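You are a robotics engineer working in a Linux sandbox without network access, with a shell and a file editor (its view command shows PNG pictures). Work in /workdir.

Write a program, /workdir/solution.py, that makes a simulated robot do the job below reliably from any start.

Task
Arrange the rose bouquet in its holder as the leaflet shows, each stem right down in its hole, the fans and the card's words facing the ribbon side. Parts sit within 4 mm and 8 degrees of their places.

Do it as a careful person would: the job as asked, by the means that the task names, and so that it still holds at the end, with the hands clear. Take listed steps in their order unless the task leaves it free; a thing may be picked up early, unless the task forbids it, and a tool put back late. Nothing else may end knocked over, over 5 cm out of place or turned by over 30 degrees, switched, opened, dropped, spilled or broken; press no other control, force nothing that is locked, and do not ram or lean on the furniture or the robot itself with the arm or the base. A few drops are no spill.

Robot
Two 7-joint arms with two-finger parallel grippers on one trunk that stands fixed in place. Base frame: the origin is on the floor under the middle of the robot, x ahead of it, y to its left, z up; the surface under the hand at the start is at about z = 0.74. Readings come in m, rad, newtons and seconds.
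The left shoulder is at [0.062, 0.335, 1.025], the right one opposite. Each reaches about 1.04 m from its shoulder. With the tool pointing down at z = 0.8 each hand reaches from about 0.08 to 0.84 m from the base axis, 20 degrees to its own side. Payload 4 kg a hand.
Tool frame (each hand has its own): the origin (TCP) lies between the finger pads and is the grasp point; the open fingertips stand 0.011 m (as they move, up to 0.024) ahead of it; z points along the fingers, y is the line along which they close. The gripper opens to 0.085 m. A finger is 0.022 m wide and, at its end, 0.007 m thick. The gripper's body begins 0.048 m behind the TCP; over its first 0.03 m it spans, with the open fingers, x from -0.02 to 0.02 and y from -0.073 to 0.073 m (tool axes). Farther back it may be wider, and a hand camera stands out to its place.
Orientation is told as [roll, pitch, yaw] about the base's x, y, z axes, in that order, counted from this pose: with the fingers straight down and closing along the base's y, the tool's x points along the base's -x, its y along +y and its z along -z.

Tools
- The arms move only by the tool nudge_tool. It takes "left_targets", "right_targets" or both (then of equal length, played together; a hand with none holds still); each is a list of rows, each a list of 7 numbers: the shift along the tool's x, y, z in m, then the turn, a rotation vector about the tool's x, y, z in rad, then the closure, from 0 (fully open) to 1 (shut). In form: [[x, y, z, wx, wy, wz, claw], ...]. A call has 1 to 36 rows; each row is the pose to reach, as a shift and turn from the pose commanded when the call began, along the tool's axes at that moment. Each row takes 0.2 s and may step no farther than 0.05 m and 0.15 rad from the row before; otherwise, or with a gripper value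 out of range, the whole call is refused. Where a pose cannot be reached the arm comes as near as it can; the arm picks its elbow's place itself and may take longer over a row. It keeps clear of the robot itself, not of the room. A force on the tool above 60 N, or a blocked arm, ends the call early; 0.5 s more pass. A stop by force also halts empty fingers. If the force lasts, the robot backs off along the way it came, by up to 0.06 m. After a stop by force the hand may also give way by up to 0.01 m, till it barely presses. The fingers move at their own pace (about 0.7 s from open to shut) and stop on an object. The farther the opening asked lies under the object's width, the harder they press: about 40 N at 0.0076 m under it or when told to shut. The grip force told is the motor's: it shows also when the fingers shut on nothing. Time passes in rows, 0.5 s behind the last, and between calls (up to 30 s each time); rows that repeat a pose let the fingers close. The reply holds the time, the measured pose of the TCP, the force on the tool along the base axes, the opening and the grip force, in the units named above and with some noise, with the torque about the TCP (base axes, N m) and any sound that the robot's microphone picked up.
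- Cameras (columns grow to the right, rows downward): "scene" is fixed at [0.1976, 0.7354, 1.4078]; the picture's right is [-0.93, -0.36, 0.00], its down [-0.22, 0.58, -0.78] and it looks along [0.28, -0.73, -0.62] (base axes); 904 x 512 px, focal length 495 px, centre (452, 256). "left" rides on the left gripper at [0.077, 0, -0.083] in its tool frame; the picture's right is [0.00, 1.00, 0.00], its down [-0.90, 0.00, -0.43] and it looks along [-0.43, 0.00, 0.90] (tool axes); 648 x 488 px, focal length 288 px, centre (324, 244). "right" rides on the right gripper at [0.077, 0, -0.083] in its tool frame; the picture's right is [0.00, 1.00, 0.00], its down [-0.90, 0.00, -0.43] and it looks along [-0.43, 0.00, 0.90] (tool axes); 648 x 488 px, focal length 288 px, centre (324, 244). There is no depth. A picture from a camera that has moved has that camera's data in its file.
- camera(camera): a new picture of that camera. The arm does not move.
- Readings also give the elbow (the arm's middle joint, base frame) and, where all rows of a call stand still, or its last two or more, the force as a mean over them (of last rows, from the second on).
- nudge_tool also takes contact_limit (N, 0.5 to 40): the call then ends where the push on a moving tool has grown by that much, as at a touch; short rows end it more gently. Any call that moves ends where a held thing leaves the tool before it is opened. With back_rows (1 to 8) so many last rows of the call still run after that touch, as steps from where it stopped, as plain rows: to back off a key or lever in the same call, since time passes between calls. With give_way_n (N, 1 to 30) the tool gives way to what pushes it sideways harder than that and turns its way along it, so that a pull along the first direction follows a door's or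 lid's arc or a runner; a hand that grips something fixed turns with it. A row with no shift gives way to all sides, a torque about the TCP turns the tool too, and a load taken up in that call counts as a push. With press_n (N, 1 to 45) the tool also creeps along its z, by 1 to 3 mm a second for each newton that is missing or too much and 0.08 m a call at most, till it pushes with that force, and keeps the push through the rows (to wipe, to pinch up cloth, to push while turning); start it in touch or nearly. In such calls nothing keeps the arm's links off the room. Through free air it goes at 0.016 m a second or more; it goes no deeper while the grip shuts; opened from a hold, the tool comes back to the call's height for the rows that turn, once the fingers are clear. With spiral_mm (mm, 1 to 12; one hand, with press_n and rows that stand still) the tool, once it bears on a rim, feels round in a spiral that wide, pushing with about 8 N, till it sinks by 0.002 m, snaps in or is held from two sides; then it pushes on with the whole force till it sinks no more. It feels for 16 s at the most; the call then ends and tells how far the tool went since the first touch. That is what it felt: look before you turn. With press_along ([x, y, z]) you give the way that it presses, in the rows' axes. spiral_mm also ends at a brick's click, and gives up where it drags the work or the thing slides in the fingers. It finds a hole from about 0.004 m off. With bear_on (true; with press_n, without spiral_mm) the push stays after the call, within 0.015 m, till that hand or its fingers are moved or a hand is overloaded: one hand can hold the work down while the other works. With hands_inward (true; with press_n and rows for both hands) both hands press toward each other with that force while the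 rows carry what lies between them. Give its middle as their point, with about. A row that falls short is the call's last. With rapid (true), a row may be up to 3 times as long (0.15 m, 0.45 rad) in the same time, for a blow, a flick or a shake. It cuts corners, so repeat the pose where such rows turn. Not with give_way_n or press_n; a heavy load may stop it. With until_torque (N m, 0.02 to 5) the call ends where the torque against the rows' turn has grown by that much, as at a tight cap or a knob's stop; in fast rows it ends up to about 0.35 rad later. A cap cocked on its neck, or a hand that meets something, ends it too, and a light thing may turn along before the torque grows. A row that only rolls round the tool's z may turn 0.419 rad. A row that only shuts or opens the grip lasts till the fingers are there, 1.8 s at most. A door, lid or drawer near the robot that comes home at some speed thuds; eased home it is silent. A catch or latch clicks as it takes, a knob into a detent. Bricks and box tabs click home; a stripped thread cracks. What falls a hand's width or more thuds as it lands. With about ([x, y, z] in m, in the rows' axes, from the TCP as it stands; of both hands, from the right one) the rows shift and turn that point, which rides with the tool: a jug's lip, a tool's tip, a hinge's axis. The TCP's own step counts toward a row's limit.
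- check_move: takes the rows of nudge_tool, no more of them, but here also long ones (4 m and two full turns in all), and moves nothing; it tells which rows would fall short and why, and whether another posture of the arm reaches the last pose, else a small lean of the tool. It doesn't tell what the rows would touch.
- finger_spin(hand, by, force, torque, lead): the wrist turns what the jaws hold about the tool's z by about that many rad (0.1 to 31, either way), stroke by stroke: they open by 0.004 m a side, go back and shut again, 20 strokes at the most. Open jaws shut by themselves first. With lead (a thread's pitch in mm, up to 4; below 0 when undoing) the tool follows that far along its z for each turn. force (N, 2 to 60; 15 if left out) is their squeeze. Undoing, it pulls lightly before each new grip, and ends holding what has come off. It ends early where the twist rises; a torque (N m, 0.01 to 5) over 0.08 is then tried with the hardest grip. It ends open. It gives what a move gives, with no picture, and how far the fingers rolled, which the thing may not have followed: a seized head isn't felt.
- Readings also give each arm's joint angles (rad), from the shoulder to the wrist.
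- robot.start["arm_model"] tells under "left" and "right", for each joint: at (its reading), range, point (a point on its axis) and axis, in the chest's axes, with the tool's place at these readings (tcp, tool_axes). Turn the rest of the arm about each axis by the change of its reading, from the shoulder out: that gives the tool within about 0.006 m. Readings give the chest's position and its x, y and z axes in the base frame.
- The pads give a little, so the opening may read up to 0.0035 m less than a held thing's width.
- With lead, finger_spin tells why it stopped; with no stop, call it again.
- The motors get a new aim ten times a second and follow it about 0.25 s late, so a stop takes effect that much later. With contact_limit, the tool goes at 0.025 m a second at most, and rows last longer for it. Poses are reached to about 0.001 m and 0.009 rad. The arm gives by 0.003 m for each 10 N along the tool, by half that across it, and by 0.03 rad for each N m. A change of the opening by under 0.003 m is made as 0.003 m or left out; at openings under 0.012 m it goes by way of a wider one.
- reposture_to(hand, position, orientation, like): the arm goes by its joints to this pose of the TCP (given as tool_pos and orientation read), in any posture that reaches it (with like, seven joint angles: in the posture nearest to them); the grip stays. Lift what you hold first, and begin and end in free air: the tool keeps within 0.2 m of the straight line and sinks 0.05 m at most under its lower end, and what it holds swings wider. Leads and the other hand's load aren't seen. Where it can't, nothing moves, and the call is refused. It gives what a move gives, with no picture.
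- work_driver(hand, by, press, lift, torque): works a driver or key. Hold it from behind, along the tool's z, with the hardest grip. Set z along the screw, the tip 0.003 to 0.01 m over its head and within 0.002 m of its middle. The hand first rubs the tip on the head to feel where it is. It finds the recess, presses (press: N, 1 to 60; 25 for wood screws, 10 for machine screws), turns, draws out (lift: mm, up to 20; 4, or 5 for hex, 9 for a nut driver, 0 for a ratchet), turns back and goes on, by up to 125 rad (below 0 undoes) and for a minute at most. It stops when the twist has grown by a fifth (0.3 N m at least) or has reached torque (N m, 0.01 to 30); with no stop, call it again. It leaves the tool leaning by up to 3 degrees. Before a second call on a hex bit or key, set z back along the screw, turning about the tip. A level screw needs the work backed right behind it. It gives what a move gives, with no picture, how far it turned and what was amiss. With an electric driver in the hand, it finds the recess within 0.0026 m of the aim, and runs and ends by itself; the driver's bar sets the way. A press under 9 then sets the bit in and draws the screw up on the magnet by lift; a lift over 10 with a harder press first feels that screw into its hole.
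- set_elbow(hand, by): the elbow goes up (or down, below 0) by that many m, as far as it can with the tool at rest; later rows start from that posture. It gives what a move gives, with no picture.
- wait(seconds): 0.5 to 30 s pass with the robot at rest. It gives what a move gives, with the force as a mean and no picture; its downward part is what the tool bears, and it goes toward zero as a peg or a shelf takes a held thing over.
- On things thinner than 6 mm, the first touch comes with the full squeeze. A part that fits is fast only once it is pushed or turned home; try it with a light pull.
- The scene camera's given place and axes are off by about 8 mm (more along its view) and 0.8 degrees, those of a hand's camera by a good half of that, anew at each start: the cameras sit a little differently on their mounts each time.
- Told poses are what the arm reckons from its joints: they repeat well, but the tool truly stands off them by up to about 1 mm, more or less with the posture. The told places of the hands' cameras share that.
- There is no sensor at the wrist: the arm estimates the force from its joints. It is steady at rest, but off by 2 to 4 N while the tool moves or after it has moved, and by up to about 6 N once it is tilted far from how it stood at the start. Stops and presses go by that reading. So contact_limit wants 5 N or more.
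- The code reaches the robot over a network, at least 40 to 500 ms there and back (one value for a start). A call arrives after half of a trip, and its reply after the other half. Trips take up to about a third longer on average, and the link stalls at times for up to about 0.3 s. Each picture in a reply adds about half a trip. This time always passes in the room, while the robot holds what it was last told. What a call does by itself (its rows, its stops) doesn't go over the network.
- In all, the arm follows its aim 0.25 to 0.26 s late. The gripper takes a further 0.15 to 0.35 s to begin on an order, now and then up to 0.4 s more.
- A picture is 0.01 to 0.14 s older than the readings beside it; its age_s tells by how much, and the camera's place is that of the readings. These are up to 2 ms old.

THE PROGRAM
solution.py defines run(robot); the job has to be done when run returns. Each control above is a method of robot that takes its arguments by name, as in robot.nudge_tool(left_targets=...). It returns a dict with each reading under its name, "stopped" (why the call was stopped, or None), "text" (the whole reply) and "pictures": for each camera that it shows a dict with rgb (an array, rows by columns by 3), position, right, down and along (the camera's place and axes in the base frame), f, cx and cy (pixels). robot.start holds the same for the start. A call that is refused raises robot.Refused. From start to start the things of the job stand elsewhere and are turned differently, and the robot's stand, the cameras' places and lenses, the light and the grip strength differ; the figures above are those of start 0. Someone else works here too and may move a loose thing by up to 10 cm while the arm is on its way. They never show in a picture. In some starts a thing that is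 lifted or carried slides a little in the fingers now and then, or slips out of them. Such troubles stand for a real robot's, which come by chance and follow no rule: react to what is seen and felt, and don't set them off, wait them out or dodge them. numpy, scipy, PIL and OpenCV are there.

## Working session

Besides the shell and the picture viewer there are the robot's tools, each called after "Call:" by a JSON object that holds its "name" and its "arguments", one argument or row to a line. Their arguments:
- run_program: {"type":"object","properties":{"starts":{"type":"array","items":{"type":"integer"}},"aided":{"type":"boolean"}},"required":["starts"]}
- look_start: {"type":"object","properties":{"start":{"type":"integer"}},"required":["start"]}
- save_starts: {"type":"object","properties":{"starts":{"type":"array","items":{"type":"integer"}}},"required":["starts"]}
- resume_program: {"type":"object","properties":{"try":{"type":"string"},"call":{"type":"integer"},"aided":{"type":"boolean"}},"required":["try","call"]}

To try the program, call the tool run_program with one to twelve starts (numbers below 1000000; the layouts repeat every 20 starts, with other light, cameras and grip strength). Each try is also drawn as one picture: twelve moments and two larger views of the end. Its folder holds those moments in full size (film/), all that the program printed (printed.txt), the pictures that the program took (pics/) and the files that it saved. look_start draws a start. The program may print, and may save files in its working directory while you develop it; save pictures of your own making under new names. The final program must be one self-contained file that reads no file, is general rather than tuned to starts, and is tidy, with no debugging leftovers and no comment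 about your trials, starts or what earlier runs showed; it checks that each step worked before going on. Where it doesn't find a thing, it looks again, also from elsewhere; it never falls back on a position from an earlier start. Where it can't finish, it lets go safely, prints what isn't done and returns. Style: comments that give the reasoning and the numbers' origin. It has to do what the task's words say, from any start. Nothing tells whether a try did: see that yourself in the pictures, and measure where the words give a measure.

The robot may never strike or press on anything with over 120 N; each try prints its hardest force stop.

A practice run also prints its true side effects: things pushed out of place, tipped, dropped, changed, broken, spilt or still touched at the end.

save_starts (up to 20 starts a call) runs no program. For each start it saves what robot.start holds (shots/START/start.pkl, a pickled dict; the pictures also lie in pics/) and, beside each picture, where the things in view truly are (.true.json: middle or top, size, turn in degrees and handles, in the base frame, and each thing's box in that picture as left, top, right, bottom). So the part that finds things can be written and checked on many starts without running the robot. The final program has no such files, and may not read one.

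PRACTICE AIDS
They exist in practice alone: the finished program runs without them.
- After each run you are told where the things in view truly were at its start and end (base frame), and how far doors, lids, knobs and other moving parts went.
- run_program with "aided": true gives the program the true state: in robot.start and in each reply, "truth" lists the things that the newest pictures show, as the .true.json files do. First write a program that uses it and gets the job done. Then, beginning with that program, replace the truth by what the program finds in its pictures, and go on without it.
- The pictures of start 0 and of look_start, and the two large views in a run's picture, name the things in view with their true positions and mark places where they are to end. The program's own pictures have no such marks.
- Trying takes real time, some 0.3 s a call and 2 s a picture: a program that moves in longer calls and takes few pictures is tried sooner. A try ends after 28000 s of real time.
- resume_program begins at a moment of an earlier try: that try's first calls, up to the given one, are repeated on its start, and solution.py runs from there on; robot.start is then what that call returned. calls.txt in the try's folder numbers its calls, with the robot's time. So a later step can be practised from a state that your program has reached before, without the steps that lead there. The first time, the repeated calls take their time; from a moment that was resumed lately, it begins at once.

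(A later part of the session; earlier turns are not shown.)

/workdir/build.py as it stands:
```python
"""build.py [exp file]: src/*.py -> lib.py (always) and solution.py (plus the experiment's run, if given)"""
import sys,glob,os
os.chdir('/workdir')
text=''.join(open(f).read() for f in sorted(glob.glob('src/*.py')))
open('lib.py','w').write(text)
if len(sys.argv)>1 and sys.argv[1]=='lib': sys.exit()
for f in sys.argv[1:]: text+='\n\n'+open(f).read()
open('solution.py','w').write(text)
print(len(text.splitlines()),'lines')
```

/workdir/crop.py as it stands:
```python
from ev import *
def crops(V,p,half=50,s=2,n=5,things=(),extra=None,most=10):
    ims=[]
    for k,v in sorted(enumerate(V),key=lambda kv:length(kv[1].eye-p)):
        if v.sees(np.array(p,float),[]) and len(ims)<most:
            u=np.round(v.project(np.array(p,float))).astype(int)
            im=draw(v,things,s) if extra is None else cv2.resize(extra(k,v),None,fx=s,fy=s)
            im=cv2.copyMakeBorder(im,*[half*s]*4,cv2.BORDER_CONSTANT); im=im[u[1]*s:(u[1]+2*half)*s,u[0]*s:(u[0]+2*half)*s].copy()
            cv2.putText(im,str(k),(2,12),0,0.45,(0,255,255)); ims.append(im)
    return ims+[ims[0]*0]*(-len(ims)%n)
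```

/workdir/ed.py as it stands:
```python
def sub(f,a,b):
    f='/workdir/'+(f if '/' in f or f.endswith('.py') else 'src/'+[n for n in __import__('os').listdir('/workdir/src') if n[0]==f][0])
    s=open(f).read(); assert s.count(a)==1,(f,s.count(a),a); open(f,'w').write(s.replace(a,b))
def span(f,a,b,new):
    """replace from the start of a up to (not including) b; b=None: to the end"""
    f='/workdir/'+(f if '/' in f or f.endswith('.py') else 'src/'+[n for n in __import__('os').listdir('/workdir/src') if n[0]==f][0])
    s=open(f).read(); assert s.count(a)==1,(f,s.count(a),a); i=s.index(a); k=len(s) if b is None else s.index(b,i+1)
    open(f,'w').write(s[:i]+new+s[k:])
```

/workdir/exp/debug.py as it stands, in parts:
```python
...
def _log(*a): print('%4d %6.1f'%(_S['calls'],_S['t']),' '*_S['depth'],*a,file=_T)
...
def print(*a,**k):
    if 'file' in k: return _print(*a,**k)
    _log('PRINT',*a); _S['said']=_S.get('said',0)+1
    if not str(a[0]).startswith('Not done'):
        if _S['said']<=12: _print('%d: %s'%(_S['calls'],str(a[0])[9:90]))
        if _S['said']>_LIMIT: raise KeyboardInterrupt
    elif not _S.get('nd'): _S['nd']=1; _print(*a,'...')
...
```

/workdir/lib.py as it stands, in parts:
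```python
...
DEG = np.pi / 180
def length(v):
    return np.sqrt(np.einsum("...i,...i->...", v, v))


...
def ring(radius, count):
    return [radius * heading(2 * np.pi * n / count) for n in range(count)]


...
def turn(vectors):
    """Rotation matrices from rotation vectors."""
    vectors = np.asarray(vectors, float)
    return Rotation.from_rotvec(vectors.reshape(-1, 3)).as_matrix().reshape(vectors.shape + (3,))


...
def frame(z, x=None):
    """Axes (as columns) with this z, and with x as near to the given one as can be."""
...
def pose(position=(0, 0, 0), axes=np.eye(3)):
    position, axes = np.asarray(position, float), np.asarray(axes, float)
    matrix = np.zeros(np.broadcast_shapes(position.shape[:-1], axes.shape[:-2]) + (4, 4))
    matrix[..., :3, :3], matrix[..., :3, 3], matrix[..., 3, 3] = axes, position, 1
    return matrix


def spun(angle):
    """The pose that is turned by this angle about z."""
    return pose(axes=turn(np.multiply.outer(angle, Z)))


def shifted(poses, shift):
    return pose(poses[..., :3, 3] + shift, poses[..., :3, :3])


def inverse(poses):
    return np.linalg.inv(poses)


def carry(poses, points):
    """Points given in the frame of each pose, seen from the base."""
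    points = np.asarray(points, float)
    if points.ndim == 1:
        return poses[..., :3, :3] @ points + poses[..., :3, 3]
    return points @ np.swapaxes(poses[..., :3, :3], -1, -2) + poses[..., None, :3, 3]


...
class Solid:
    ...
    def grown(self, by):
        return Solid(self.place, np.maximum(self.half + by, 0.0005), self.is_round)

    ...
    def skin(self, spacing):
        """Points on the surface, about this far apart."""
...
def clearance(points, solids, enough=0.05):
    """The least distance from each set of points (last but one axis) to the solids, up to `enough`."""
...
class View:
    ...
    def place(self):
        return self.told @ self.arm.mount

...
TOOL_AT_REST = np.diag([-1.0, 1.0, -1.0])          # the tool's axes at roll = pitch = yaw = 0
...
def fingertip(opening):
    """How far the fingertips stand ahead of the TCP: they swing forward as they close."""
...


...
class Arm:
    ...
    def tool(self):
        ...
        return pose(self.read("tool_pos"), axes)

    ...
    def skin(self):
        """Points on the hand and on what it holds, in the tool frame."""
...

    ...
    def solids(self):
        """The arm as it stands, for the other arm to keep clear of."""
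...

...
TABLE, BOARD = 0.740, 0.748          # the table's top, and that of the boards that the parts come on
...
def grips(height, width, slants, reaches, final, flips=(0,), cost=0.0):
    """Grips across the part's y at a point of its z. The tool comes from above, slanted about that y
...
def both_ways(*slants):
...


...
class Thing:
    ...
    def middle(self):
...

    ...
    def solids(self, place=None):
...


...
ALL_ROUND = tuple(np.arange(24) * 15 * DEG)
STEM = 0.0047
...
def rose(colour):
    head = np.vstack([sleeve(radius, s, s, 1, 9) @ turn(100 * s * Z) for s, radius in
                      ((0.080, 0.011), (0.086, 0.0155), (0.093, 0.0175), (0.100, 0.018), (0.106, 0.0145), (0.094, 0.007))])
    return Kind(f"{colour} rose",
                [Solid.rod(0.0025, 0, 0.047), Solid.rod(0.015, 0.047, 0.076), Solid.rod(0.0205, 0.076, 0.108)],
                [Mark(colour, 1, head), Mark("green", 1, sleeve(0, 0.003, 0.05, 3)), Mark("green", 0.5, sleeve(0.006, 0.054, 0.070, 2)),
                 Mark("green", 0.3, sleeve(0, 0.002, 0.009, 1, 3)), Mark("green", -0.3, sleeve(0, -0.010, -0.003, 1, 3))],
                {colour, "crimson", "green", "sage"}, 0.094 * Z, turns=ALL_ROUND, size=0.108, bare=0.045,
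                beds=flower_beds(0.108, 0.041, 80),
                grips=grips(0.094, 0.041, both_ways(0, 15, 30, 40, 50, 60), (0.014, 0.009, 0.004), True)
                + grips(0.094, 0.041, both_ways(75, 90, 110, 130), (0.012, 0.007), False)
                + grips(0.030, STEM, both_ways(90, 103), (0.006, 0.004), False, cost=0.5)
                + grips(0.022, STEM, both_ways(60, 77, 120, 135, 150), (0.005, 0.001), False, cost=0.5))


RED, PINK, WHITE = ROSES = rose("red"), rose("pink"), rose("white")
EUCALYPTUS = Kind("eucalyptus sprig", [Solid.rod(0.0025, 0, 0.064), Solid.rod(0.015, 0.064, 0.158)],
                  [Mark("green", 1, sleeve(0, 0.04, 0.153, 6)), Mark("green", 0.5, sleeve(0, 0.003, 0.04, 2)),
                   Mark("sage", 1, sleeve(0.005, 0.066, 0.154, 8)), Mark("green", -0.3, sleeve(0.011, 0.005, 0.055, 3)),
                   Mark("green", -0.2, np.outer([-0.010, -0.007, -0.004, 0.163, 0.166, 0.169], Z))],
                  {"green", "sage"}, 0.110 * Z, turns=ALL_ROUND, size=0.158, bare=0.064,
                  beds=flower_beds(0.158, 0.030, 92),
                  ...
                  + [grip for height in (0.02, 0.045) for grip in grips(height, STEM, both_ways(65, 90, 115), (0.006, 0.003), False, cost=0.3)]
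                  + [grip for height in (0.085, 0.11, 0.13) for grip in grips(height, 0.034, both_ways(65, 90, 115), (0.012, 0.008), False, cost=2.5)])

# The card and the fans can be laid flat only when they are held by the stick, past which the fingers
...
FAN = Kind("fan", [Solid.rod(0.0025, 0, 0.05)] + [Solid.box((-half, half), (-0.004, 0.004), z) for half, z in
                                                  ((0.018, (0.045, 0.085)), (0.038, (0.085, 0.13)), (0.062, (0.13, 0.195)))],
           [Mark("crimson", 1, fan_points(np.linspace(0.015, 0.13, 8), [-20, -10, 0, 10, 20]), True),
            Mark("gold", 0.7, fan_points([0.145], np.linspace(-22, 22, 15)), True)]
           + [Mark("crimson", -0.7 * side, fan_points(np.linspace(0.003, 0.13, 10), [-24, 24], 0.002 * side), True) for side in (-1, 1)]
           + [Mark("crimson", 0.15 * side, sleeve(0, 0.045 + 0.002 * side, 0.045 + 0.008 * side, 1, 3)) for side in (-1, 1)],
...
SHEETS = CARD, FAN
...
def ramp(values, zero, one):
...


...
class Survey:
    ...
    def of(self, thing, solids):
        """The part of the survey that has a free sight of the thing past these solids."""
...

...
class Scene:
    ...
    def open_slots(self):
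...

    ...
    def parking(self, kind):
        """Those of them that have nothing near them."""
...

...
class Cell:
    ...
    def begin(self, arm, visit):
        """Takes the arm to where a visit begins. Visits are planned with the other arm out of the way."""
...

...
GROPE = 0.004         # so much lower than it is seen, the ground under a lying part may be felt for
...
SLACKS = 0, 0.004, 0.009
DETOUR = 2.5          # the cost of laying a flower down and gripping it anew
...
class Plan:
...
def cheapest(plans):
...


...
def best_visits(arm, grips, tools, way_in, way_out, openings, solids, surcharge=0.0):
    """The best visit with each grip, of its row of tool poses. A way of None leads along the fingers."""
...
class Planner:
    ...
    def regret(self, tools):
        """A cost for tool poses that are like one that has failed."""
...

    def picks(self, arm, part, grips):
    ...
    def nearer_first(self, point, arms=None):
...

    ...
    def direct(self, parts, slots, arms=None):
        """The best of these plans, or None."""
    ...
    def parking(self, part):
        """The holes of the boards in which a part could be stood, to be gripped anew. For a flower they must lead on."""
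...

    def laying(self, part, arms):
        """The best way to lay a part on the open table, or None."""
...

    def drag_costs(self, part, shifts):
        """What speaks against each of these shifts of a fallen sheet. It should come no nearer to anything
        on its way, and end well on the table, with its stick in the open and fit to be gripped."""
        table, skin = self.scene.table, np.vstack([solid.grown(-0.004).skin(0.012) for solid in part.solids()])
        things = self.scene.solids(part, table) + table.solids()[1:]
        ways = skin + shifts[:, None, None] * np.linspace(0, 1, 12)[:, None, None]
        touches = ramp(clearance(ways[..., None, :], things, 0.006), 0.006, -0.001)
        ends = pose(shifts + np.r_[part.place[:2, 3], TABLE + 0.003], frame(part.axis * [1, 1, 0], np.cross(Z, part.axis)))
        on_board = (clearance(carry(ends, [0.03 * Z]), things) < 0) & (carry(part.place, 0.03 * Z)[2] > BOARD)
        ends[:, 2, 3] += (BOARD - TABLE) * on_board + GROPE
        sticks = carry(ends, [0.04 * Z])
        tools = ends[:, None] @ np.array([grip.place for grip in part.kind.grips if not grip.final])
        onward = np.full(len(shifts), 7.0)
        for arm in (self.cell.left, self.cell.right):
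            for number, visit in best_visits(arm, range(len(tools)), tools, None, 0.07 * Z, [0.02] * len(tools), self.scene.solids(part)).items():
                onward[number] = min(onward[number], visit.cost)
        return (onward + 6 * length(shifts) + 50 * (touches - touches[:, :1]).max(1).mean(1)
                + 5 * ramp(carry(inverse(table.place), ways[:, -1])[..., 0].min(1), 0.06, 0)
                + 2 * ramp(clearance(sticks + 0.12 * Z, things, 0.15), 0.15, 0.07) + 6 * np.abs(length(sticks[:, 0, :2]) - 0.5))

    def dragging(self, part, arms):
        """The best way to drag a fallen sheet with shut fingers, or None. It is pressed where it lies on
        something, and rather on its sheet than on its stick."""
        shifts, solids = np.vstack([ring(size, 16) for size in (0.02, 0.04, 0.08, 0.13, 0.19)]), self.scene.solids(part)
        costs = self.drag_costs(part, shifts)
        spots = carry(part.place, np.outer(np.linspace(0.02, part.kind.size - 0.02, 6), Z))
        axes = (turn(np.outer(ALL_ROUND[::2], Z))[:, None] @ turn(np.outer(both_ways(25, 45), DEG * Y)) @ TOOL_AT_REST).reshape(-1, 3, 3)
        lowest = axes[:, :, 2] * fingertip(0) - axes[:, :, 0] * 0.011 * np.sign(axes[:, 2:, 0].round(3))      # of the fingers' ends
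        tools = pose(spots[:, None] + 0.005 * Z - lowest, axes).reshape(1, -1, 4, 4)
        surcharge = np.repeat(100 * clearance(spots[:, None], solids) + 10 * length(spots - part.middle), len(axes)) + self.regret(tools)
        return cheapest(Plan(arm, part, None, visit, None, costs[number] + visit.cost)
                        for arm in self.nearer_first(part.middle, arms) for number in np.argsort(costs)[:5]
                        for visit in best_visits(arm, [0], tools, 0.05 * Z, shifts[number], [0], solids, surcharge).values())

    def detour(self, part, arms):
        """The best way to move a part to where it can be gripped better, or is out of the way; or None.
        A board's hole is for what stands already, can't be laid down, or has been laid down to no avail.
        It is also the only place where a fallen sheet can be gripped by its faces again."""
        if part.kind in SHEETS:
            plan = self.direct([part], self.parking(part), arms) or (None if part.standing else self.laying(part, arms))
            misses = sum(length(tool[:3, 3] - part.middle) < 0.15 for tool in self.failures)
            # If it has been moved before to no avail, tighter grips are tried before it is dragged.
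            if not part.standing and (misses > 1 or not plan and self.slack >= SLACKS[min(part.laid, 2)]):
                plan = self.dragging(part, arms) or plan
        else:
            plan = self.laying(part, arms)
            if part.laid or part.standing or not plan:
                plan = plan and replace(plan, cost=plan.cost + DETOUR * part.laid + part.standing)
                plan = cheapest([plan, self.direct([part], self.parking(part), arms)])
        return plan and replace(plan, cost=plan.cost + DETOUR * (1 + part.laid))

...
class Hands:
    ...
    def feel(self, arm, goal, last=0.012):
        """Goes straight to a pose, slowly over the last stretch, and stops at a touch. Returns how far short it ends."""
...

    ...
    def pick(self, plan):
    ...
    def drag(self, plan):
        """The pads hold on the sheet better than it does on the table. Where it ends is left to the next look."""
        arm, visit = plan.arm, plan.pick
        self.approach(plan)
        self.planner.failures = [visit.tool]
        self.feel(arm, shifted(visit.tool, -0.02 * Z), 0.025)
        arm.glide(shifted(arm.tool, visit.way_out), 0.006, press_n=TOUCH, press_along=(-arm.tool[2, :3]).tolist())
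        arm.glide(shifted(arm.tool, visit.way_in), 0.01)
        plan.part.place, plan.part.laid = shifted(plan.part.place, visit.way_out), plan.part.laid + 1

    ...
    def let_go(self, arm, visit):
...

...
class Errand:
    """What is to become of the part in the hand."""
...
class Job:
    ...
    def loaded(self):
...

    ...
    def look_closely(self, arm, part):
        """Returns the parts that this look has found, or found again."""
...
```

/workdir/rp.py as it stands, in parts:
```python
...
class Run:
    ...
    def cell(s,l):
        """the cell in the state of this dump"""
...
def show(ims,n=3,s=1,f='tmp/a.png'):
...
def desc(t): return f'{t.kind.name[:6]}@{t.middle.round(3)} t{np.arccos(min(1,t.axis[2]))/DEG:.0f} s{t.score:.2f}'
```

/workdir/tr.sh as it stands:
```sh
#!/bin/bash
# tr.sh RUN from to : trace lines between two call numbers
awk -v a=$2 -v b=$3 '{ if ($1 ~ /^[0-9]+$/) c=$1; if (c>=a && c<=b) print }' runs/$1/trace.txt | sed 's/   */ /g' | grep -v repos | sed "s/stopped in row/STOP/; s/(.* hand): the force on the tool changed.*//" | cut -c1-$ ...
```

View /workdir/tmp/a.png

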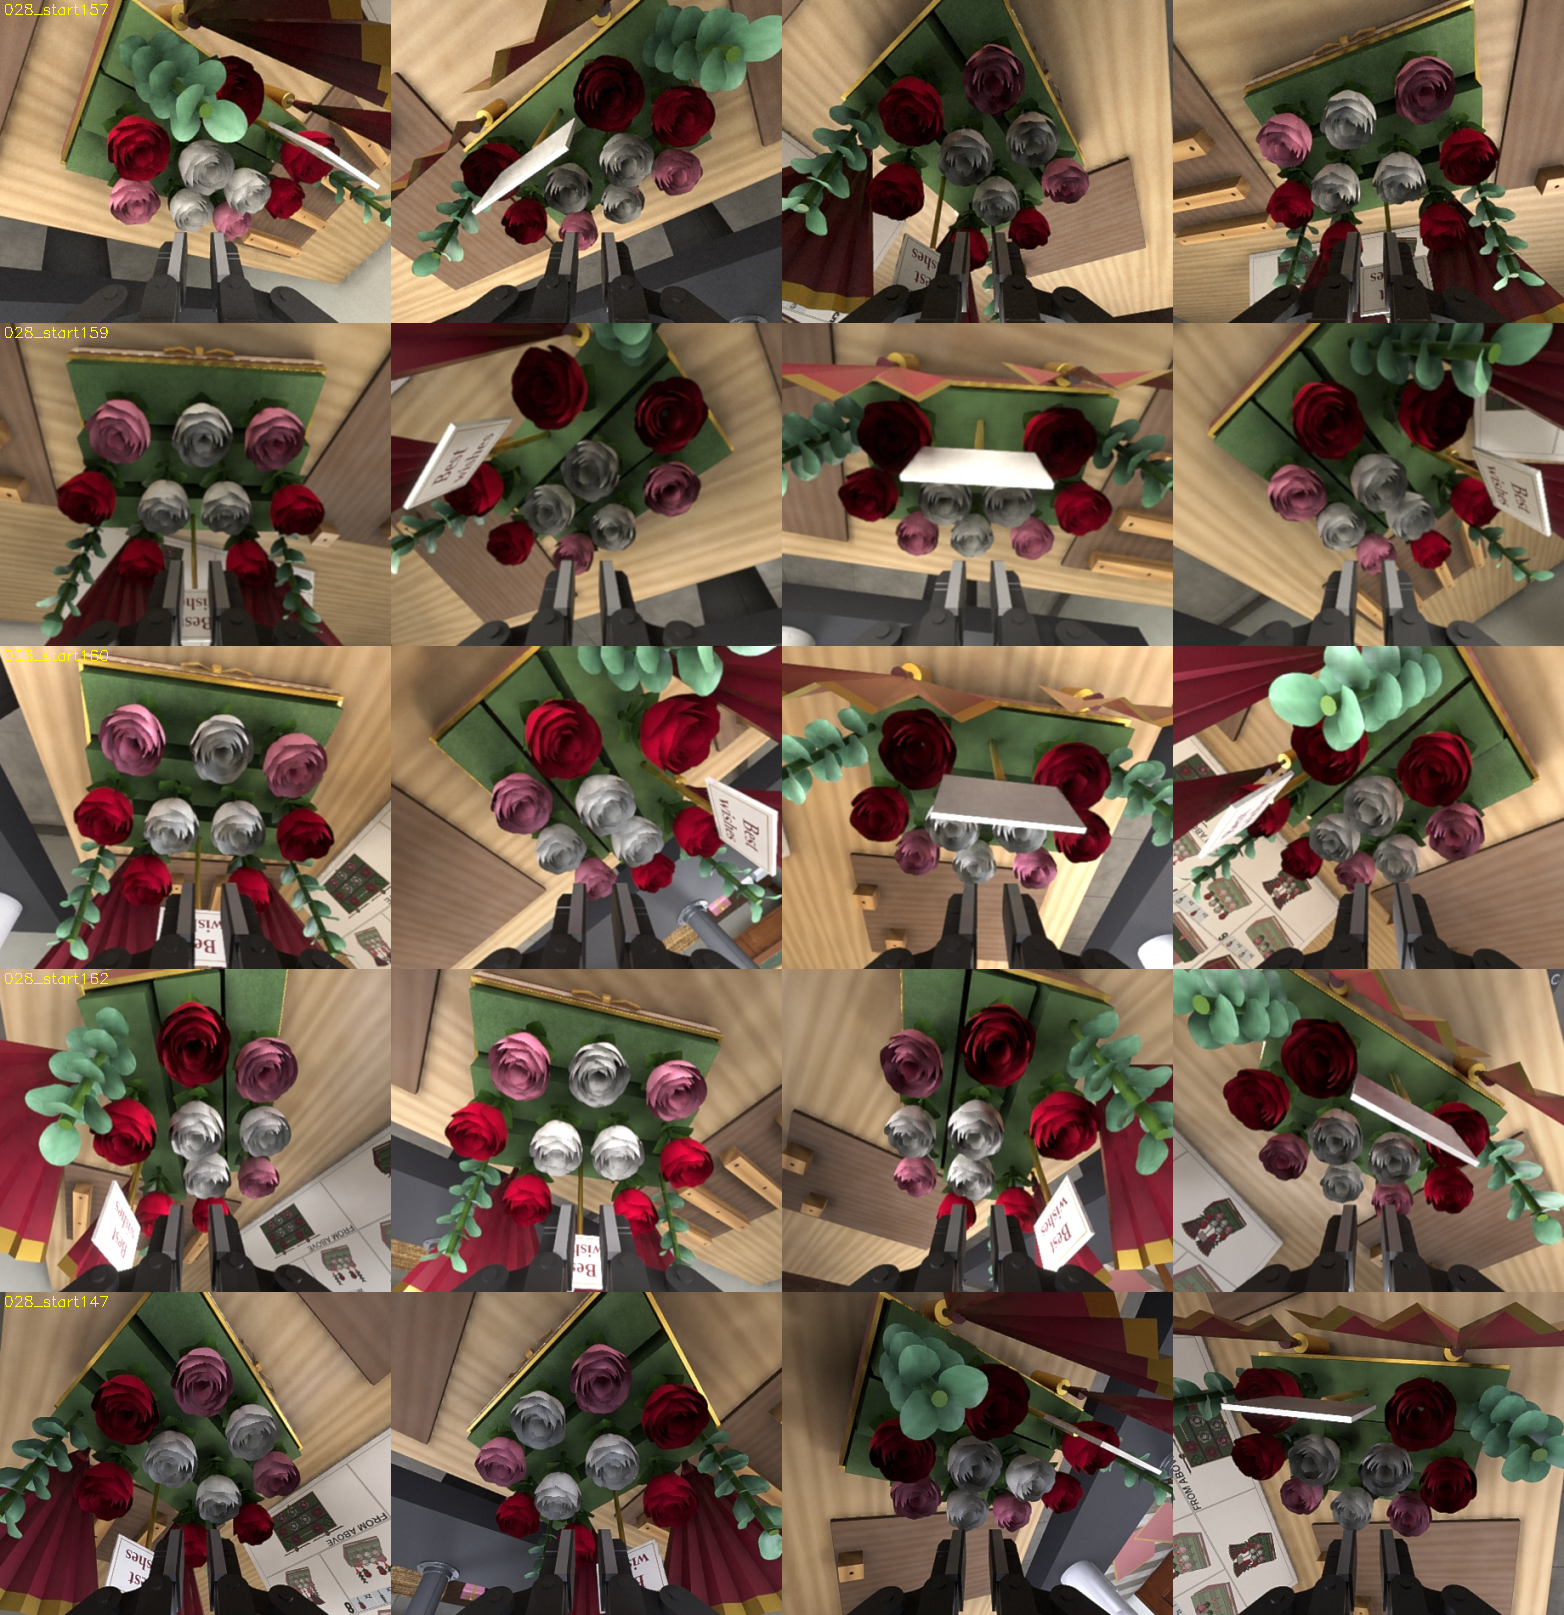

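```bash
cd /workdir && bash tr.sh 028_start158 0 1000 200 | grep -E "red r@\[ 0.3[3-9]" | head -20; cat tmp/pk.py; python3 - <<'EOF'
import sys; sys.path.insert(0,'/workdir')
from crop import *
r=Run('028_start158'); ls=[l for l in r.all('stock') if l['call']<=913]
ch=[l for l in r.all('choose') if l['call']<=913][-1]; c=r.cell(ch); sc=c.scene
p=sc.loose[ch['parts'][0]]; print(desc(p),p.place[:3,3],p.axis, sc.boards[0].place)
V=r.of(ls[-1]); ims=crops(V,p.middle,90,3,4,[p,sc.boards[0]],most=8)
show(ims,4)
EOF
```

```text
 NEW red r@[ 0.366 -0.432 0.803] t12 s0.84
 red r@[ 0.378 -0.428 0.803] t16 s0.90 [0.2s]
 red r@[ 0.367 -0.43 0.806] t9 s0.87 [0.3s]
 NEW red r@[ 0.35 -0.396 0.766] t82 s0.90 [0.6s]
 red r@[ 0.35 -0.396 0.765] t81 s0.90 [0.6s]
 red r@[ 0.35 -0.396 0.764] t79 s0.94 [1.9s]
 red r@[ 0.35 -0.396 0.765] t81 s0.96 [1.9s]
import sys; sys.path.insert(0,'/workdir')
from crop import *
for name,call in eval(sys.argv[1]):
    r=Run(name); ls=[l for l in r.all('stock') if l['call']<=call][-1]; c=r.cell(ls); V=r.of(ls); sc=c.scene
    sc.take_stock(sc.survey(V),[sc.loose[i] for i in ls['wanted']])
    P=Planner(c); slots=sc.next_slots(); part=[p for p in sc.loose if p.certain and p.kind is slots[0].kind and not p.standing][0]
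    print(name,desc(part))
    sl=lambda g:(round(np.arccos(-g.place[2,2])/DEG),round(carry(g.place,fingertip(0)*Z)[2],3),round(g.cost,1))
    for P.slack in (0,0.004):
      for arm in (c.left,c.right):
        pk=P.picks(arm,part,part.kind.grips); print('  ',P.slack,arm.side,[(sl(g),round(v.cost,1)) for g,v in pk.items()][:14])
        for g in sorted(pk,key=lambda g:g.cost+pk[g].cost)[:3]:
            print('      bed',sl(g),[round(v.cost,1) for v,_ in itertools.islice(P.beds(arm,part.kind,g,inverse(g.place),part.middle),3)])
    firm,_=P.obstacles(part)
    for g in part.kind.grips:
        if g.width==STEM:
            t=part.place@g.place
            if t[2,2]<-0.15: print('   ',sl(g),'tz',t[:3,2].round(2),'fing',(skin_gaps(finger_skins(g.opening),t[None],firm,0.05)*1e3).round(1),'hand',(skin_gaps(HAND_SKINS,t[None],firm+_,0.05)*1e3).round(1),[a.solve(t[None])[1][0] for a in (c.left,c.right)])
red ro@[ 0.338 -0.359  0.772] t79 s0.94 [ 0.3658 -0.4464  0.7539] [-0.3014  0.9333  0.1951] [[ 0.9996 -0.0282 -0.      0.4166]
 [ 0.0282  0.9996 -0.     -0.3859]
 [ 0.      0.      1.      0.74  ]
 [ 0.      0.      0.      1.    ]]
```

View /workdir/tmp/a.png

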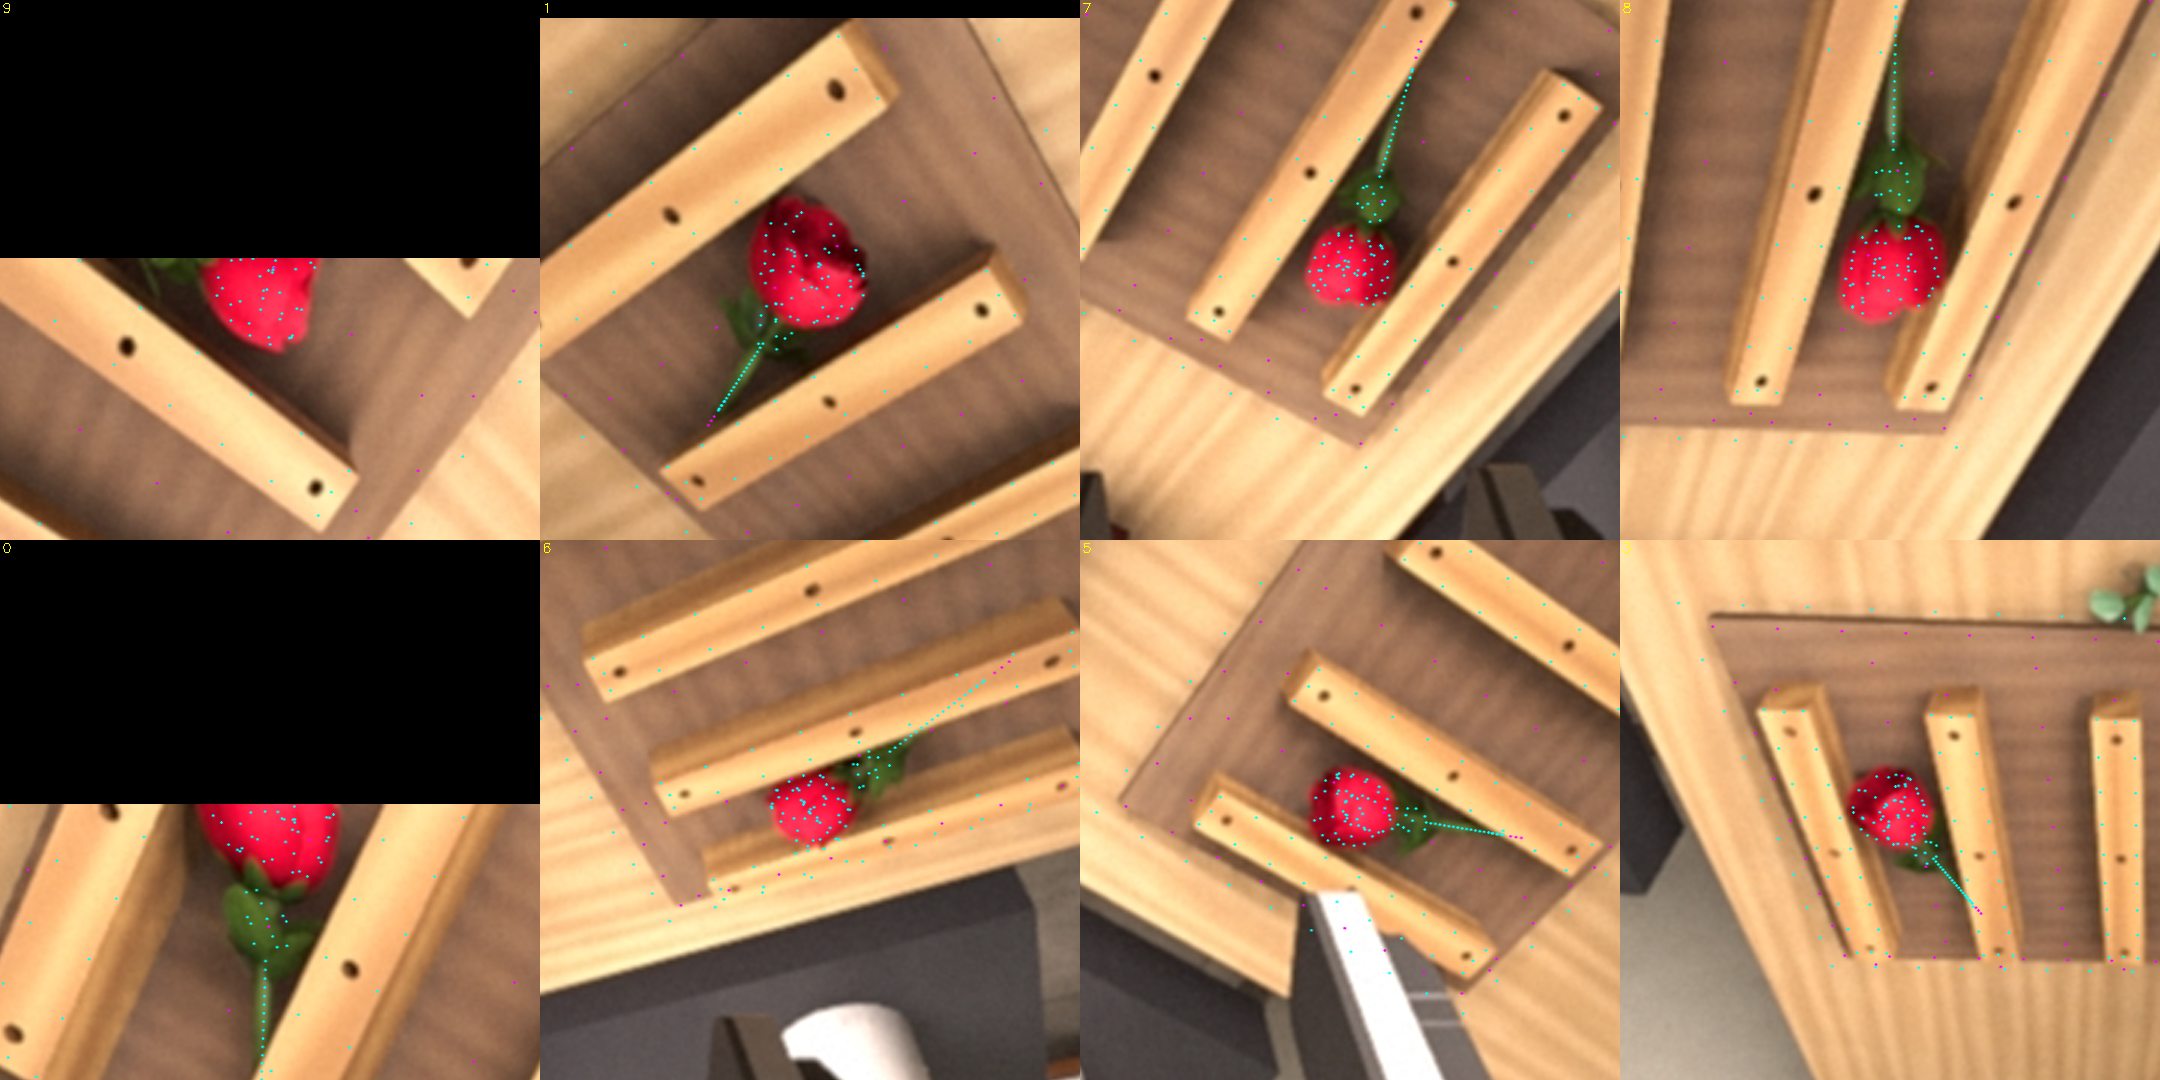

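```bash
cd /workdir && cat > tmp/mc.py <<'EOF'
# random lying flowers in and round the rack: is there any pick?
import sys; sys.path.insert(0,'/workdir')
from crop import *
r=Run('028_start158'); ch=[l for l in r.all('choose') if l['call']<=913][-1]; c=r.cell(ch); sc=c.scene
rose=sc.loose[ch['parts'][0]]; P=Planner(c); rack=sc.boards[0]
sl=lambda g:(round(np.arccos(-g.place[2,2])/DEG),round(g.width*1e3),round(g.cost,1))
def best(part):
    for P.slack in SLACKS:
        pk=P.picks(c.right,part,part.kind.grips)
        if pk:
            g=min(pk,key=lambda g:g.cost+pk[g].cost); s=P.slack; P.slack=0; return s,sl(g),round(pk[g].cost,1),pk[g].tool[:3,2].round(2)
    P.slack=0
print('real',best(rose))
sc.loose=[p for p in sc.loose if p.kind is FAN]
rng=np.random.default_rng(1); kind={'r':RED,'e':EUCALYPTUS}[sys.argv[1]]; n=0; bad=0; st=collections.Counter()
while n<int(sys.argv[2]):
    yaw=rng.uniform(0,2*np.pi); tilt=(80 if kind is RED else 86)*DEG
    loc=pose([rng.uniform(-0.11,0.11),rng.uniform(-0.13,0.13),0.0105],turn(yaw*Z)@turn(tilt*Y))
    part=Thing(kind,rack.place@loc)
    pts=np.vstack([s.skin(0.004) for s in part.solids()]); gap=clearance(pts[None],rack.solids()[:-1])[0]
    if not -0.001<gap<0.003 or abs(carry(loc,kind.middle)[1])>0.1 or abs(carry(loc,kind.middle)[0])>0.11: continue
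    n+=1; sc.loose.append(part); b=best(part); sc.loose.remove(part)
    st[b and (b[0],b[1][1],b[1][2]>=2)]+=1
    if not b: print('NONE',loc[:3,3].round(3),round(yaw/DEG))
print(st)
EOF
python3 tmp/mc.py r 40 & python3 tmp/mc.py e 30; wait
```

```text
real None
NONE [ 0.102 -0.061  0.01 ] 104
NONE [0.102 0.068 0.01 ] 257
NONE [ 0.101 -0.078  0.01 ] 102
NONE [-0.101  0.101  0.01 ] 283
NONE [0.013 0.113 0.01 ] 267
NONE [-0.023 -0.027  0.01 ] 74
NONE [ 0.097 -0.102  0.01 ] 99
Counter({(0, 5, False): 12, None: 7, (0.004, 5, False): 3, (0, 34, True): 2, (0.009, 5, False): 2, (0.009, 33, True): 2, (0, 33, True): 2})
real None
NONE [-0.019 -0.01   0.01 ] 78
NONE [-0.025  0.093  0.01 ] 285
NONE [-0.092  0.037  0.01 ] 277
NONE [-0.017  0.118  0.01 ] 277
NONE [-0.021 -0.003  0.01 ] 78
NONE [-0.099 -0.008  0.01 ] 79
NONE [ 0.016 -0.016  0.01 ] 102
NONE [-0.06  -0.091  0.01 ] 102
NONE [ 0.106 -0.115  0.01 ] 109
NONE [ 0.019 -0.013  0.01 ] 101
NONE [0.095 0.055 0.01 ] 258
NONE [-0.101 -0.089  0.01 ] 76
NONE [-0.014  0.06   0.01 ] 277
NONE [0.023 0.019 0.01 ] 257
Counter({(0, 5, False): 17, None: 14, (0.009, 5, False): 4, (0.004, 5, False): 3, (0, 41, False): 2})
```

```bash
cd /workdir && sed -n 60,150p src/a_base.py && cat exp/drops.py | head -40
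```

```text
    if x is None or length(np.cross(z, x)) < 1e-6:
        x = np.eye(3)[np.argmin(np.abs(z))]
    y = unit(np.cross(z, x))
    return np.stack([np.cross(y, z), y, z], 1)


def pose(position=(0, 0, 0), axes=np.eye(3)):
    position, axes = np.asarray(position, float), np.asarray(axes, float)
    matrix = np.zeros(np.broadcast_shapes(position.shape[:-1], axes.shape[:-2]) + (4, 4))
    matrix[..., :3, :3], matrix[..., :3, 3], matrix[..., 3, 3] = axes, position, 1
    return matrix


def spun(angle):
    """The pose that is turned by this angle about z."""
    return pose(axes=turn(np.multiply.outer(angle, Z)))


def shifted(poses, shift):
    return pose(poses[..., :3, 3] + shift, poses[..., :3, :3])


def inverse(poses):
    return np.linalg.inv(poses)


def carry(poses, points):
    """Points given in the frame of each pose, seen from the base."""
    points = np.asarray(points, float)
    if points.ndim == 1:
        return poses[..., :3, :3] @ points + poses[..., :3, 3]
    return points @ np.swapaxes(poses[..., :3, :3], -1, -2) + poses[..., None, :3, 3]


def between(first, last, shares):
    """Poses on the straight way from one pose to another."""
    shares = np.asarray(shares, float)[:, None]
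    twist = turn_vector(first[:3, :3].T @ last[:3, :3])
    return pose(first[:3, 3] + shares * (last[:3, 3] - first[:3, 3]), first[:3, :3] @ turn(shares * twist))


class Solid:
    """A box, or a cylinder about its z, that stands for a part of a thing or of the robot."""

    def __init__(self, place, half, is_round=False):
        self.place, self.half, self.is_round = place, np.asarray(half, float), is_round

    @staticmethod
    def box(x, y, z):
        low, high = np.sort(np.array([x, y, z], float), 1).T
        return Solid(pose((low + high) / 2), (high - low) / 2)

    @staticmethod
    def rod(radius, start, end):
        start, end = (np.multiply(Z, p) if np.isscalar(p) else np.asarray(p, float) for p in (start, end))
        return Solid(pose((start + end) / 2, frame(end - start)), [radius, radius, length(end - start) / 2], True)

    def at(self, place):
        return Solid(place @ self.place, self.half, self.is_round)

    def grown(self, by):
        return Solid(self.place, np.maximum(self.half + by, 0.0005), self.is_round)

    def distance(self, points):
        """How far the points lie outside; below zero inside."""
        local = np.abs((points - self.place[:3, 3]) @ self.place[:3, :3])
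        if self.is_round:
            out = np.stack([np.hypot(local[..., 0], local[..., 1]), local[..., 2]], -1) - self.half[1:]
        else:
            out = local - self.half
        return length(np.maximum(out, 0)) + np.minimum(out.max(-1), 0)

    def skin(self, spacing):
        """Points on the surface, about this far apart."""
        lines = [np.linspace(-1, 1, int(np.ceil(2 * h / spacing)) + 1) for h in self.half]
        grid = np.stack(np.meshgrid(*lines), -1).reshape(-1, 3)
        grid = grid[np.abs(grid).max(1) == 1]
        if self.is_round:
            grid[:, :2] = unit(grid[:, :2]) * np.abs(grid[:, :2]).max(1, keepdims=True)
        return carry(self.place, grid * self.half)

    def hides(self, eye, points):
        """Whether the solid, taken as a box, lies on the sight line from the eye to each point."""
        axes = self.place[:3, :3]
        start, way = (eye - self.place[:3, 3]) @ axes, (points - eye) @ axes + 1e-12
        half = self.half * ([0.85, 0.85, 1] if self.is_round else 1)
        a, b = (-half - start) / way, (half - start) / way
        enter, leave = np.minimum(a, b).max(-1), np.maximum(a, b).min(-1)
        return (enter < leave) & (enter < 1) & (leave > 0)


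_START=int(os.getcwd().split('start')[-1].split('_')[0])
def _try(job,arm,part,height,slant,low):
    """grip with the finger's lowest corner `low` over the table"""
    h=job.hands; w=0.029 if height>0.06 else STEM
    best=None
    gs=[]
    for sl in (slant,-slant):
        for reach in np.arange(-0.004,0.022,0.0005): gs+=grips(height,w,[sl],[reach],False)
    up=frame(part.axis,Z)
    cands=[]
    for g in gs:
        for flip in (0,np.pi):
            tool=pose(part.place[:3,3],up)@spun(flip)@g.place
            if tool[2,2]<-0.3:
                z=min(carry(tool,s)[:,2].min() for s in finger_skins(0.02 if w>0.01 else 0.004))
                if abs(z-TABLE-low)<0.0004: cands.append((g,tool))
    for g,tool in cands:
        q,ok=arm.solve(shifted(tool,-0.06*tool[:3,2])[None]); q2,ok2=arm.solve(tool[None])
        if ok[0] and ok2[0] and arm.room(q2,job.scene.solids(part,job.scene.table))[0]>0.004: best=g,tool,q[0]; break
    if not best: _log('TRIAL',height,slant,low,'unreachable'); return
    g,tool,q=best
    arm.set_opening(0.045 if w>0.01 else 0.018); job.cell.travel(arm,q); short=h.feel(arm,tool); arm.set_opening(0); w0=arm.width; f=arm.read('wrist_force')[2]
    arm.glide(shifted(tool,0.05*Z),0.005); w1=arm.width
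    arm.glide(shifted(tool,0.05*Z+0.04*Y)); arm.glide(shifted(tool,0.05*Z)); job.cell.snap(arm)
    w2=arm.width; tr=[t for t in _S['truth'] if 'euc' in t['name'] and t['n']==_S['pics'] and length(np.subtract(t['centre'],part.middle))<0.12]
    h.feel(arm,shifted(tool,0.001*Z)); arm.set_opening(0.045); arm.glide(shifted(tool,-0.06*tool[:3,2]),0.01)
    _log('TRIAL',height,slant,low,'short %.1f w %.1f %.1f %.1f Fz %.1f'%(short*1e3,w0*1e3,w1*1e3,w2*1e3,f),[(t['tilt'],t['centre']) for t in tr])
def _sprigs(job,trials):
    sc=job.scene; arm=job.cell.right; job.cell.rest(job.cell.left)
    part=max([p for p in sc.loose if p.kind is EUCALYPTUS and not p.standing],key=lambda p:clearance(p.middle[None,None],sc.solids(p,sc.table),1)[0])
    # bring it to an easy place
    job.look_closely(arm,part); plan=job.planner.detour(part); job.hands.pick(plan); new=job.hands.lay_down(plan.arm,np.array([0.5,-0.5,0.75])); sc.loose.append(new); arm=plan.arm
    for t in trials:
        try:
            part=min([p for p in sc.loose if p.kind is EUCALYPTUS],key=lambda p:length(p.middle-new.middle)); job.look_closely(arm,part)
            new=part=min([p for p in sc.loose if p.kind is EUCALYPTUS],key=lambda p:length(p.middle-new.middle))
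            _try(job,arm,part,*t)
        except Setback as e: _log('TRIAL',t,e)
def _drop(job,kind,where,height,tilt,yaw):
    sc=job.scene; part=[p for p in sc.loose if p.kind is kind and p.middle[2]>0.757 and p.laid==0][0]
```

```bash
cd /workdir && cat > tmp/e3.py <<'EOF'
import sys; sys.path.insert(0,'/workdir')
from ed import *
sub('d','''                + grips(0.030, STEM, both_ways(90, 103), (0.006, 0.004), False, cost=0.5)
''','''                + grips(0.094, 0.041, both_ways(80, 95), (0.002, -0.002), False, cost=3)     # between the rack's rails
                + grips(0.030, STEM, both_ways(90, 103), (0.006, 0.004), False, cost=0.5)
''')
sub('d','''grips(height, 0.034, both_ways(65, 90, 115), (0.012, 0.008), False, cost=2.5)])''','''grips(height, 0.034, both_ways(65, 90, 115), (0.012, 0.008), False, cost=2.5)]
                  + grips(0.11, 0.031, both_ways(90), (0.003, 0), False, cost=5))''')
span('h','    def drag_costs(self','    def detour(self','''    def drag_costs(self, part, shifts):
        """What speaks against each of these shifts of a lying part. It should come no nearer to anything
        on its way, and end well on the table, with its stem in the open and fit to be gripped."""
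        table, skin = self.scene.table, np.vstack([solid.grown(-0.004).skin(0.012) for solid in part.solids()])
        things = self.scene.solids(part, table) + table.solids()[1:]
        ways = skin + shifts[:, None, None] * np.linspace(0, 1, 12)[:, None, None]
        touches = ramp(clearance(ways[..., None, :], things, 0.006), 0.006, -0.001)
        costs = 6 * length(shifts) + 50 * (touches - touches[:, :1]).max(1).mean(1)
        if part.kind in SHEETS:
            ends = pose(shifts + np.r_[part.place[:2, 3], TABLE + 0.003], frame(part.axis * [1, 1, 0], np.cross(Z, part.axis)))
            on_board = (clearance(carry(ends, [0.03 * Z]), things) < 0) & (carry(part.place, 0.03 * Z)[2] > BOARD)
            ends[:, 2, 3] += (BOARD - TABLE) * on_board
        else:
            ends = pose(shifts + part.place[:3, 3], frame(part.axis, Z))
            costs += 30 * np.abs(np.cross(shifts, part.axis)[:, 2])      # sideways a flower rolls out from under the fingers
        stems = carry(ends, [0.04 * Z])
        tools = shifted(ends, GROPE * Z)[:, None] @ np.array([grip.place for grip in part.kind.grips if grip.width == STEM])
        onward = np.full(len(shifts), 7.0)
        for arm in (self.cell.left, self.cell.right):
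            for number, visit in best_visits(arm, range(len(tools)), tools, None, 0.07 * Z, [0.02] * len(tools), self.scene.solids(part)).items():
                onward[number] = min(onward[number], visit.cost)
        return (costs + onward + 5 * ramp(carry(inverse(table.place), ways[:, -1])[..., 0].min(1), 0.06, 0)
                + 2 * ramp(clearance(stems + 0.12 * Z, things, 0.15), 0.15, 0.07) + 6 * np.abs(length(stems[:, 0, :2]) - 0.5))

    def dragging(self, part, arms):
        """The best way to drag a lying sheet or flower with shut fingers, or None. It is pressed where it lies on
        something, and rather on its broad part than on its stem. One of the ways tried is along the rack's rails."""
        shifts = np.vstack([ring(size, 16) for size in (0.02, 0.04, 0.08, 0.13, 0.19)]) @ self.scene.boards[0].place[:3, :3].T
        costs, solids = self.drag_costs(part, shifts), self.scene.solids(part)
        spots = carry(part.place, np.outer(np.linspace(0.02, part.kind.size - 0.02, 6), Z)) if part.kind in SHEETS else part.middle[None]
        axes = (turn(np.outer(ALL_ROUND[::2], Z))[:, None] @ turn(np.outer(both_ways(25, 45), DEG * Y)) @ TOOL_AT_REST).reshape(-1, 3, 3)
        lowest = axes[:, :, 2] * fingertip(0) - axes[:, :, 0] * 0.011 * np.sign(axes[:, 2:, 0])      # of the fingers' ends
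        tools = pose(spots[:, None] + (part.kind.solids[-1].half.min() + 0.003) * Z - lowest, axes).reshape(1, -1, 4, 4)
        surcharge = np.repeat(100 * clearance(spots[:, None], solids) + 10 * length(spots - part.middle), len(axes)) + self.regret(tools)
        return cheapest(Plan(arm, part, None, visit, None, costs[number] + visit.cost)
                        for arm in self.nearer_first(part.middle, arms) for number in np.argsort(costs)[:5]
                        for visit in best_visits(arm, [0], tools, 0.05 * Z, shifts[number], [0], solids, surcharge).values())

''')
EOF
python3 tmp/e3.py && python3 build.py lib && (python3 tmp/mc.py r 40 & python3 tmp/mc.py e 30; wait)
```

```text
real (0, (80, 41, 3.4), np.float64(1.0), array([-0.08, -0.01, -1.  ]))
NONE [ 0.102 -0.061  0.01 ] 104
NONE [0.102 0.068 0.01 ] 257
NONE [ 0.101 -0.078  0.01 ] 102
NONE [-0.101  0.101  0.01 ] 283
NONE [0.013 0.113 0.01 ] 267
NONE [-0.023 -0.027  0.01 ] 74
NONE [ 0.097 -0.102  0.01 ] 99
Counter({(0, 5, False): 12, None: 7, (0.004, 5, False): 3, (0, 34, True): 2, (0.009, 5, False): 2, (0.009, 33, True): 2, (0, 33, True): 2})
real (0, (80, 41, 3.4), np.float64(1.0), array([-0.08, -0.01, -1.  ]))
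Counter({(0.004, 41, True): 18, (0, 5, False): 17, (0.004, 5, False): 3, (0, 41, False): 2})
```

```bash
cd /workdir && cat > tmp/e4.py <<'EOF'
import sys; sys.path.insert(0,'/workdir')
from ed import *
sub('d','''
                  + grips(0.11, 0.031, both_ways(90), (0.003, 0), False, cost=5))''',')')
sub('h','part.kind.solids[-1].half.min()','part.kind.solids[-1].half[1]')
span('h','''        if part.kind in SHEETS:
            plan = self.direct([part], self.parking(part), arms) or''','        return plan and replace(plan, cost=plan.cost + DETOUR * (1 + part.laid))','''        if part.kind in SHEETS:
            plan = self.direct([part], self.parking(part), arms) or (None if part.standing else self.laying(part, arms))
        else:
            plan = self.laying(part, arms)
            if part.laid or part.standing or not plan:
                plan = plan and replace(plan, cost=plan.cost + DETOUR * part.laid + part.standing)
                plan = cheapest([plan, self.direct([part], self.parking(part), arms)])
        if not part.standing and part.kind not in STRIPS:
            # It is dragged if grips keep failing, or none is found. Tighter ones are tried first, unless it is
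            # a sheet that has not been moved before: a stick among other things is easily missed.
            misses = sum(length(tool[:3, 3] - part.middle) < 0.15 for tool in self.failures)
            patience = min(part.laid, 2) if part.kind in SHEETS else 2
            if misses > max(patience, 1) or not plan and self.slack >= SLACKS[patience]:
                plan = self.dragging(part, arms) or plan
''')
sub('i','"""The pads hold on the sheet better than it does on the table.','"""The pads hold on the part better than it does on the table.')
EOF
python3 tmp/e4.py && python3 build.py lib && cat >> tmp/mc.py <<'EOF'
EOF
sed -i 's/    if not b: print(.*/    if not b:\n        sc.loose.append(part); t0=time.time(); p=P.choose([part],sc.next_slots(kind)); sc.loose.remove(part); print("NONE",loc[:3,3].round(3),round(yaw\/DEG),p and (p.arm.side,p.grip,p.pick.way_out.round(3),p.pick.tool[:3,2].round(2),round(p.cost,1)),round(time.time()-t0,1))/' tmp/mc.py && python3 tmp/mc.py e 30
```

```text
real (0, (80, 41, 3.4), np.float64(1.0), array([-0.08, -0.01, -1.  ]))
NONE [ 0.102 -0.061  0.01 ] 104 ('right', None, array([-0.004,  0.13 ,  0.   ]), array([-0.37,  0.21, -0.91]), np.float64(6.9)) 53.0
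NONE [0.102 0.068 0.01 ] 257 ('right', None, array([-0.002,  0.08 ,  0.   ]), array([-0.42,  0.  , -0.91]), np.float64(6.2)) 47.5
NONE [ 0.101 -0.078  0.01 ] 102 ('right', None, array([ 0.002, -0.08 , -0.   ]), array([-0.42,  0.  , -0.91]), np.float64(6.9)) 45.2
NONE [-0.101  0.101  0.01 ] 283 ('right', None, array([-0.002,  0.08 ,  0.   ]), array([-0.42,  0.  , -0.91]), np.float64(6.1)) 49.9
NONE [0.013 0.113 0.01 ] 267 ('right', None, array([-0.001,  0.04 ,  0.   ]), array([-0.42,  0.  , -0.91]), np.float64(5.1)) 51.5
NONE [-0.023 -0.027  0.01 ] 74 ('right', None, array([ 0.004, -0.13 , -0.   ]), array([-0.42,  0.  , -0.91]), np.float64(10.3)) 52.2
NONE [ 0.097 -0.102  0.01 ] 99 ('right', None, array([ 0.001, -0.04 , -0.   ]), array([-0.42,  0.  , -0.91]), np.float64(6.4)) 51.5
Counter({(0, 5, False): 12, None: 7, (0.004, 5, False): 3, (0, 34, True): 2, (0.009, 5, False): 2, (0.009, 33, True): 2, (0, 33, True): 2})
```

```bash
cd /workdir && cat > exp/channel.py <<'EOF'
# practice only: the sprigs are put into the rack's channels, against a rail
_step=Job.step
def _ch(self):
    if self.surveys and not self.survey_due and not self.loaded() and not _S.get('put'):
        _S['put']=1; rack=self.scene.boards[0]; arm=self.cell.right
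        for x in (0.011,0.0775-0.011):
            try:
                near=lambda:max([p for p in self.scene.loose if p.kind is EUCALYPTUS and p.certain],key=lambda p:p.middle[1])
                self.look_closely(arm,near()); part=near()
                plan=self.planner.laying(part,[arm]); self.errand=Errand(None,part.middle); self.hands.pick(plan)
                goals=np.array([rack.place@pose([x,-s*0.075,0.042],turn(s*90*DEG*Z)@turn(90*DEG*Y)) for s in (1,-1)])
                tools=(goals[:,None]@spun(np.array(ALL_ROUND))@inverse(arm.hold)).reshape(1,-1,4,4)
                v=best_visits(arm,[0],tools,0.05*Z,None,[arm.grip.release],self.scene.solids())[0]
                self.cell.begin(arm,v); self.hands.feel(arm,v.tool); self.hands.let_go(arm,v)
            except Setback as e: _log('HOOK',e)
        self.survey_due=True
    if not any(s.kind in ROSES+(EUCALYPTUS,) for s in self.scene.open_slots()): raise KeyboardInterrupt
    return _step(self)
Job.step=_ch
EOF
python3 build.py exp/debug.py exp/channel.py; sed -n 848,853p runs/028_start158/calls.txt | cut -c1-150
```

```text
2731 lines
848 1575.2 s nudge_tool
849 1577.0 s nudge_tool
850 1579.9 s nudge_tool
851 1610.1 s check_move
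852 1612.9 s nudge_tool
853 1613.1 s camera
```

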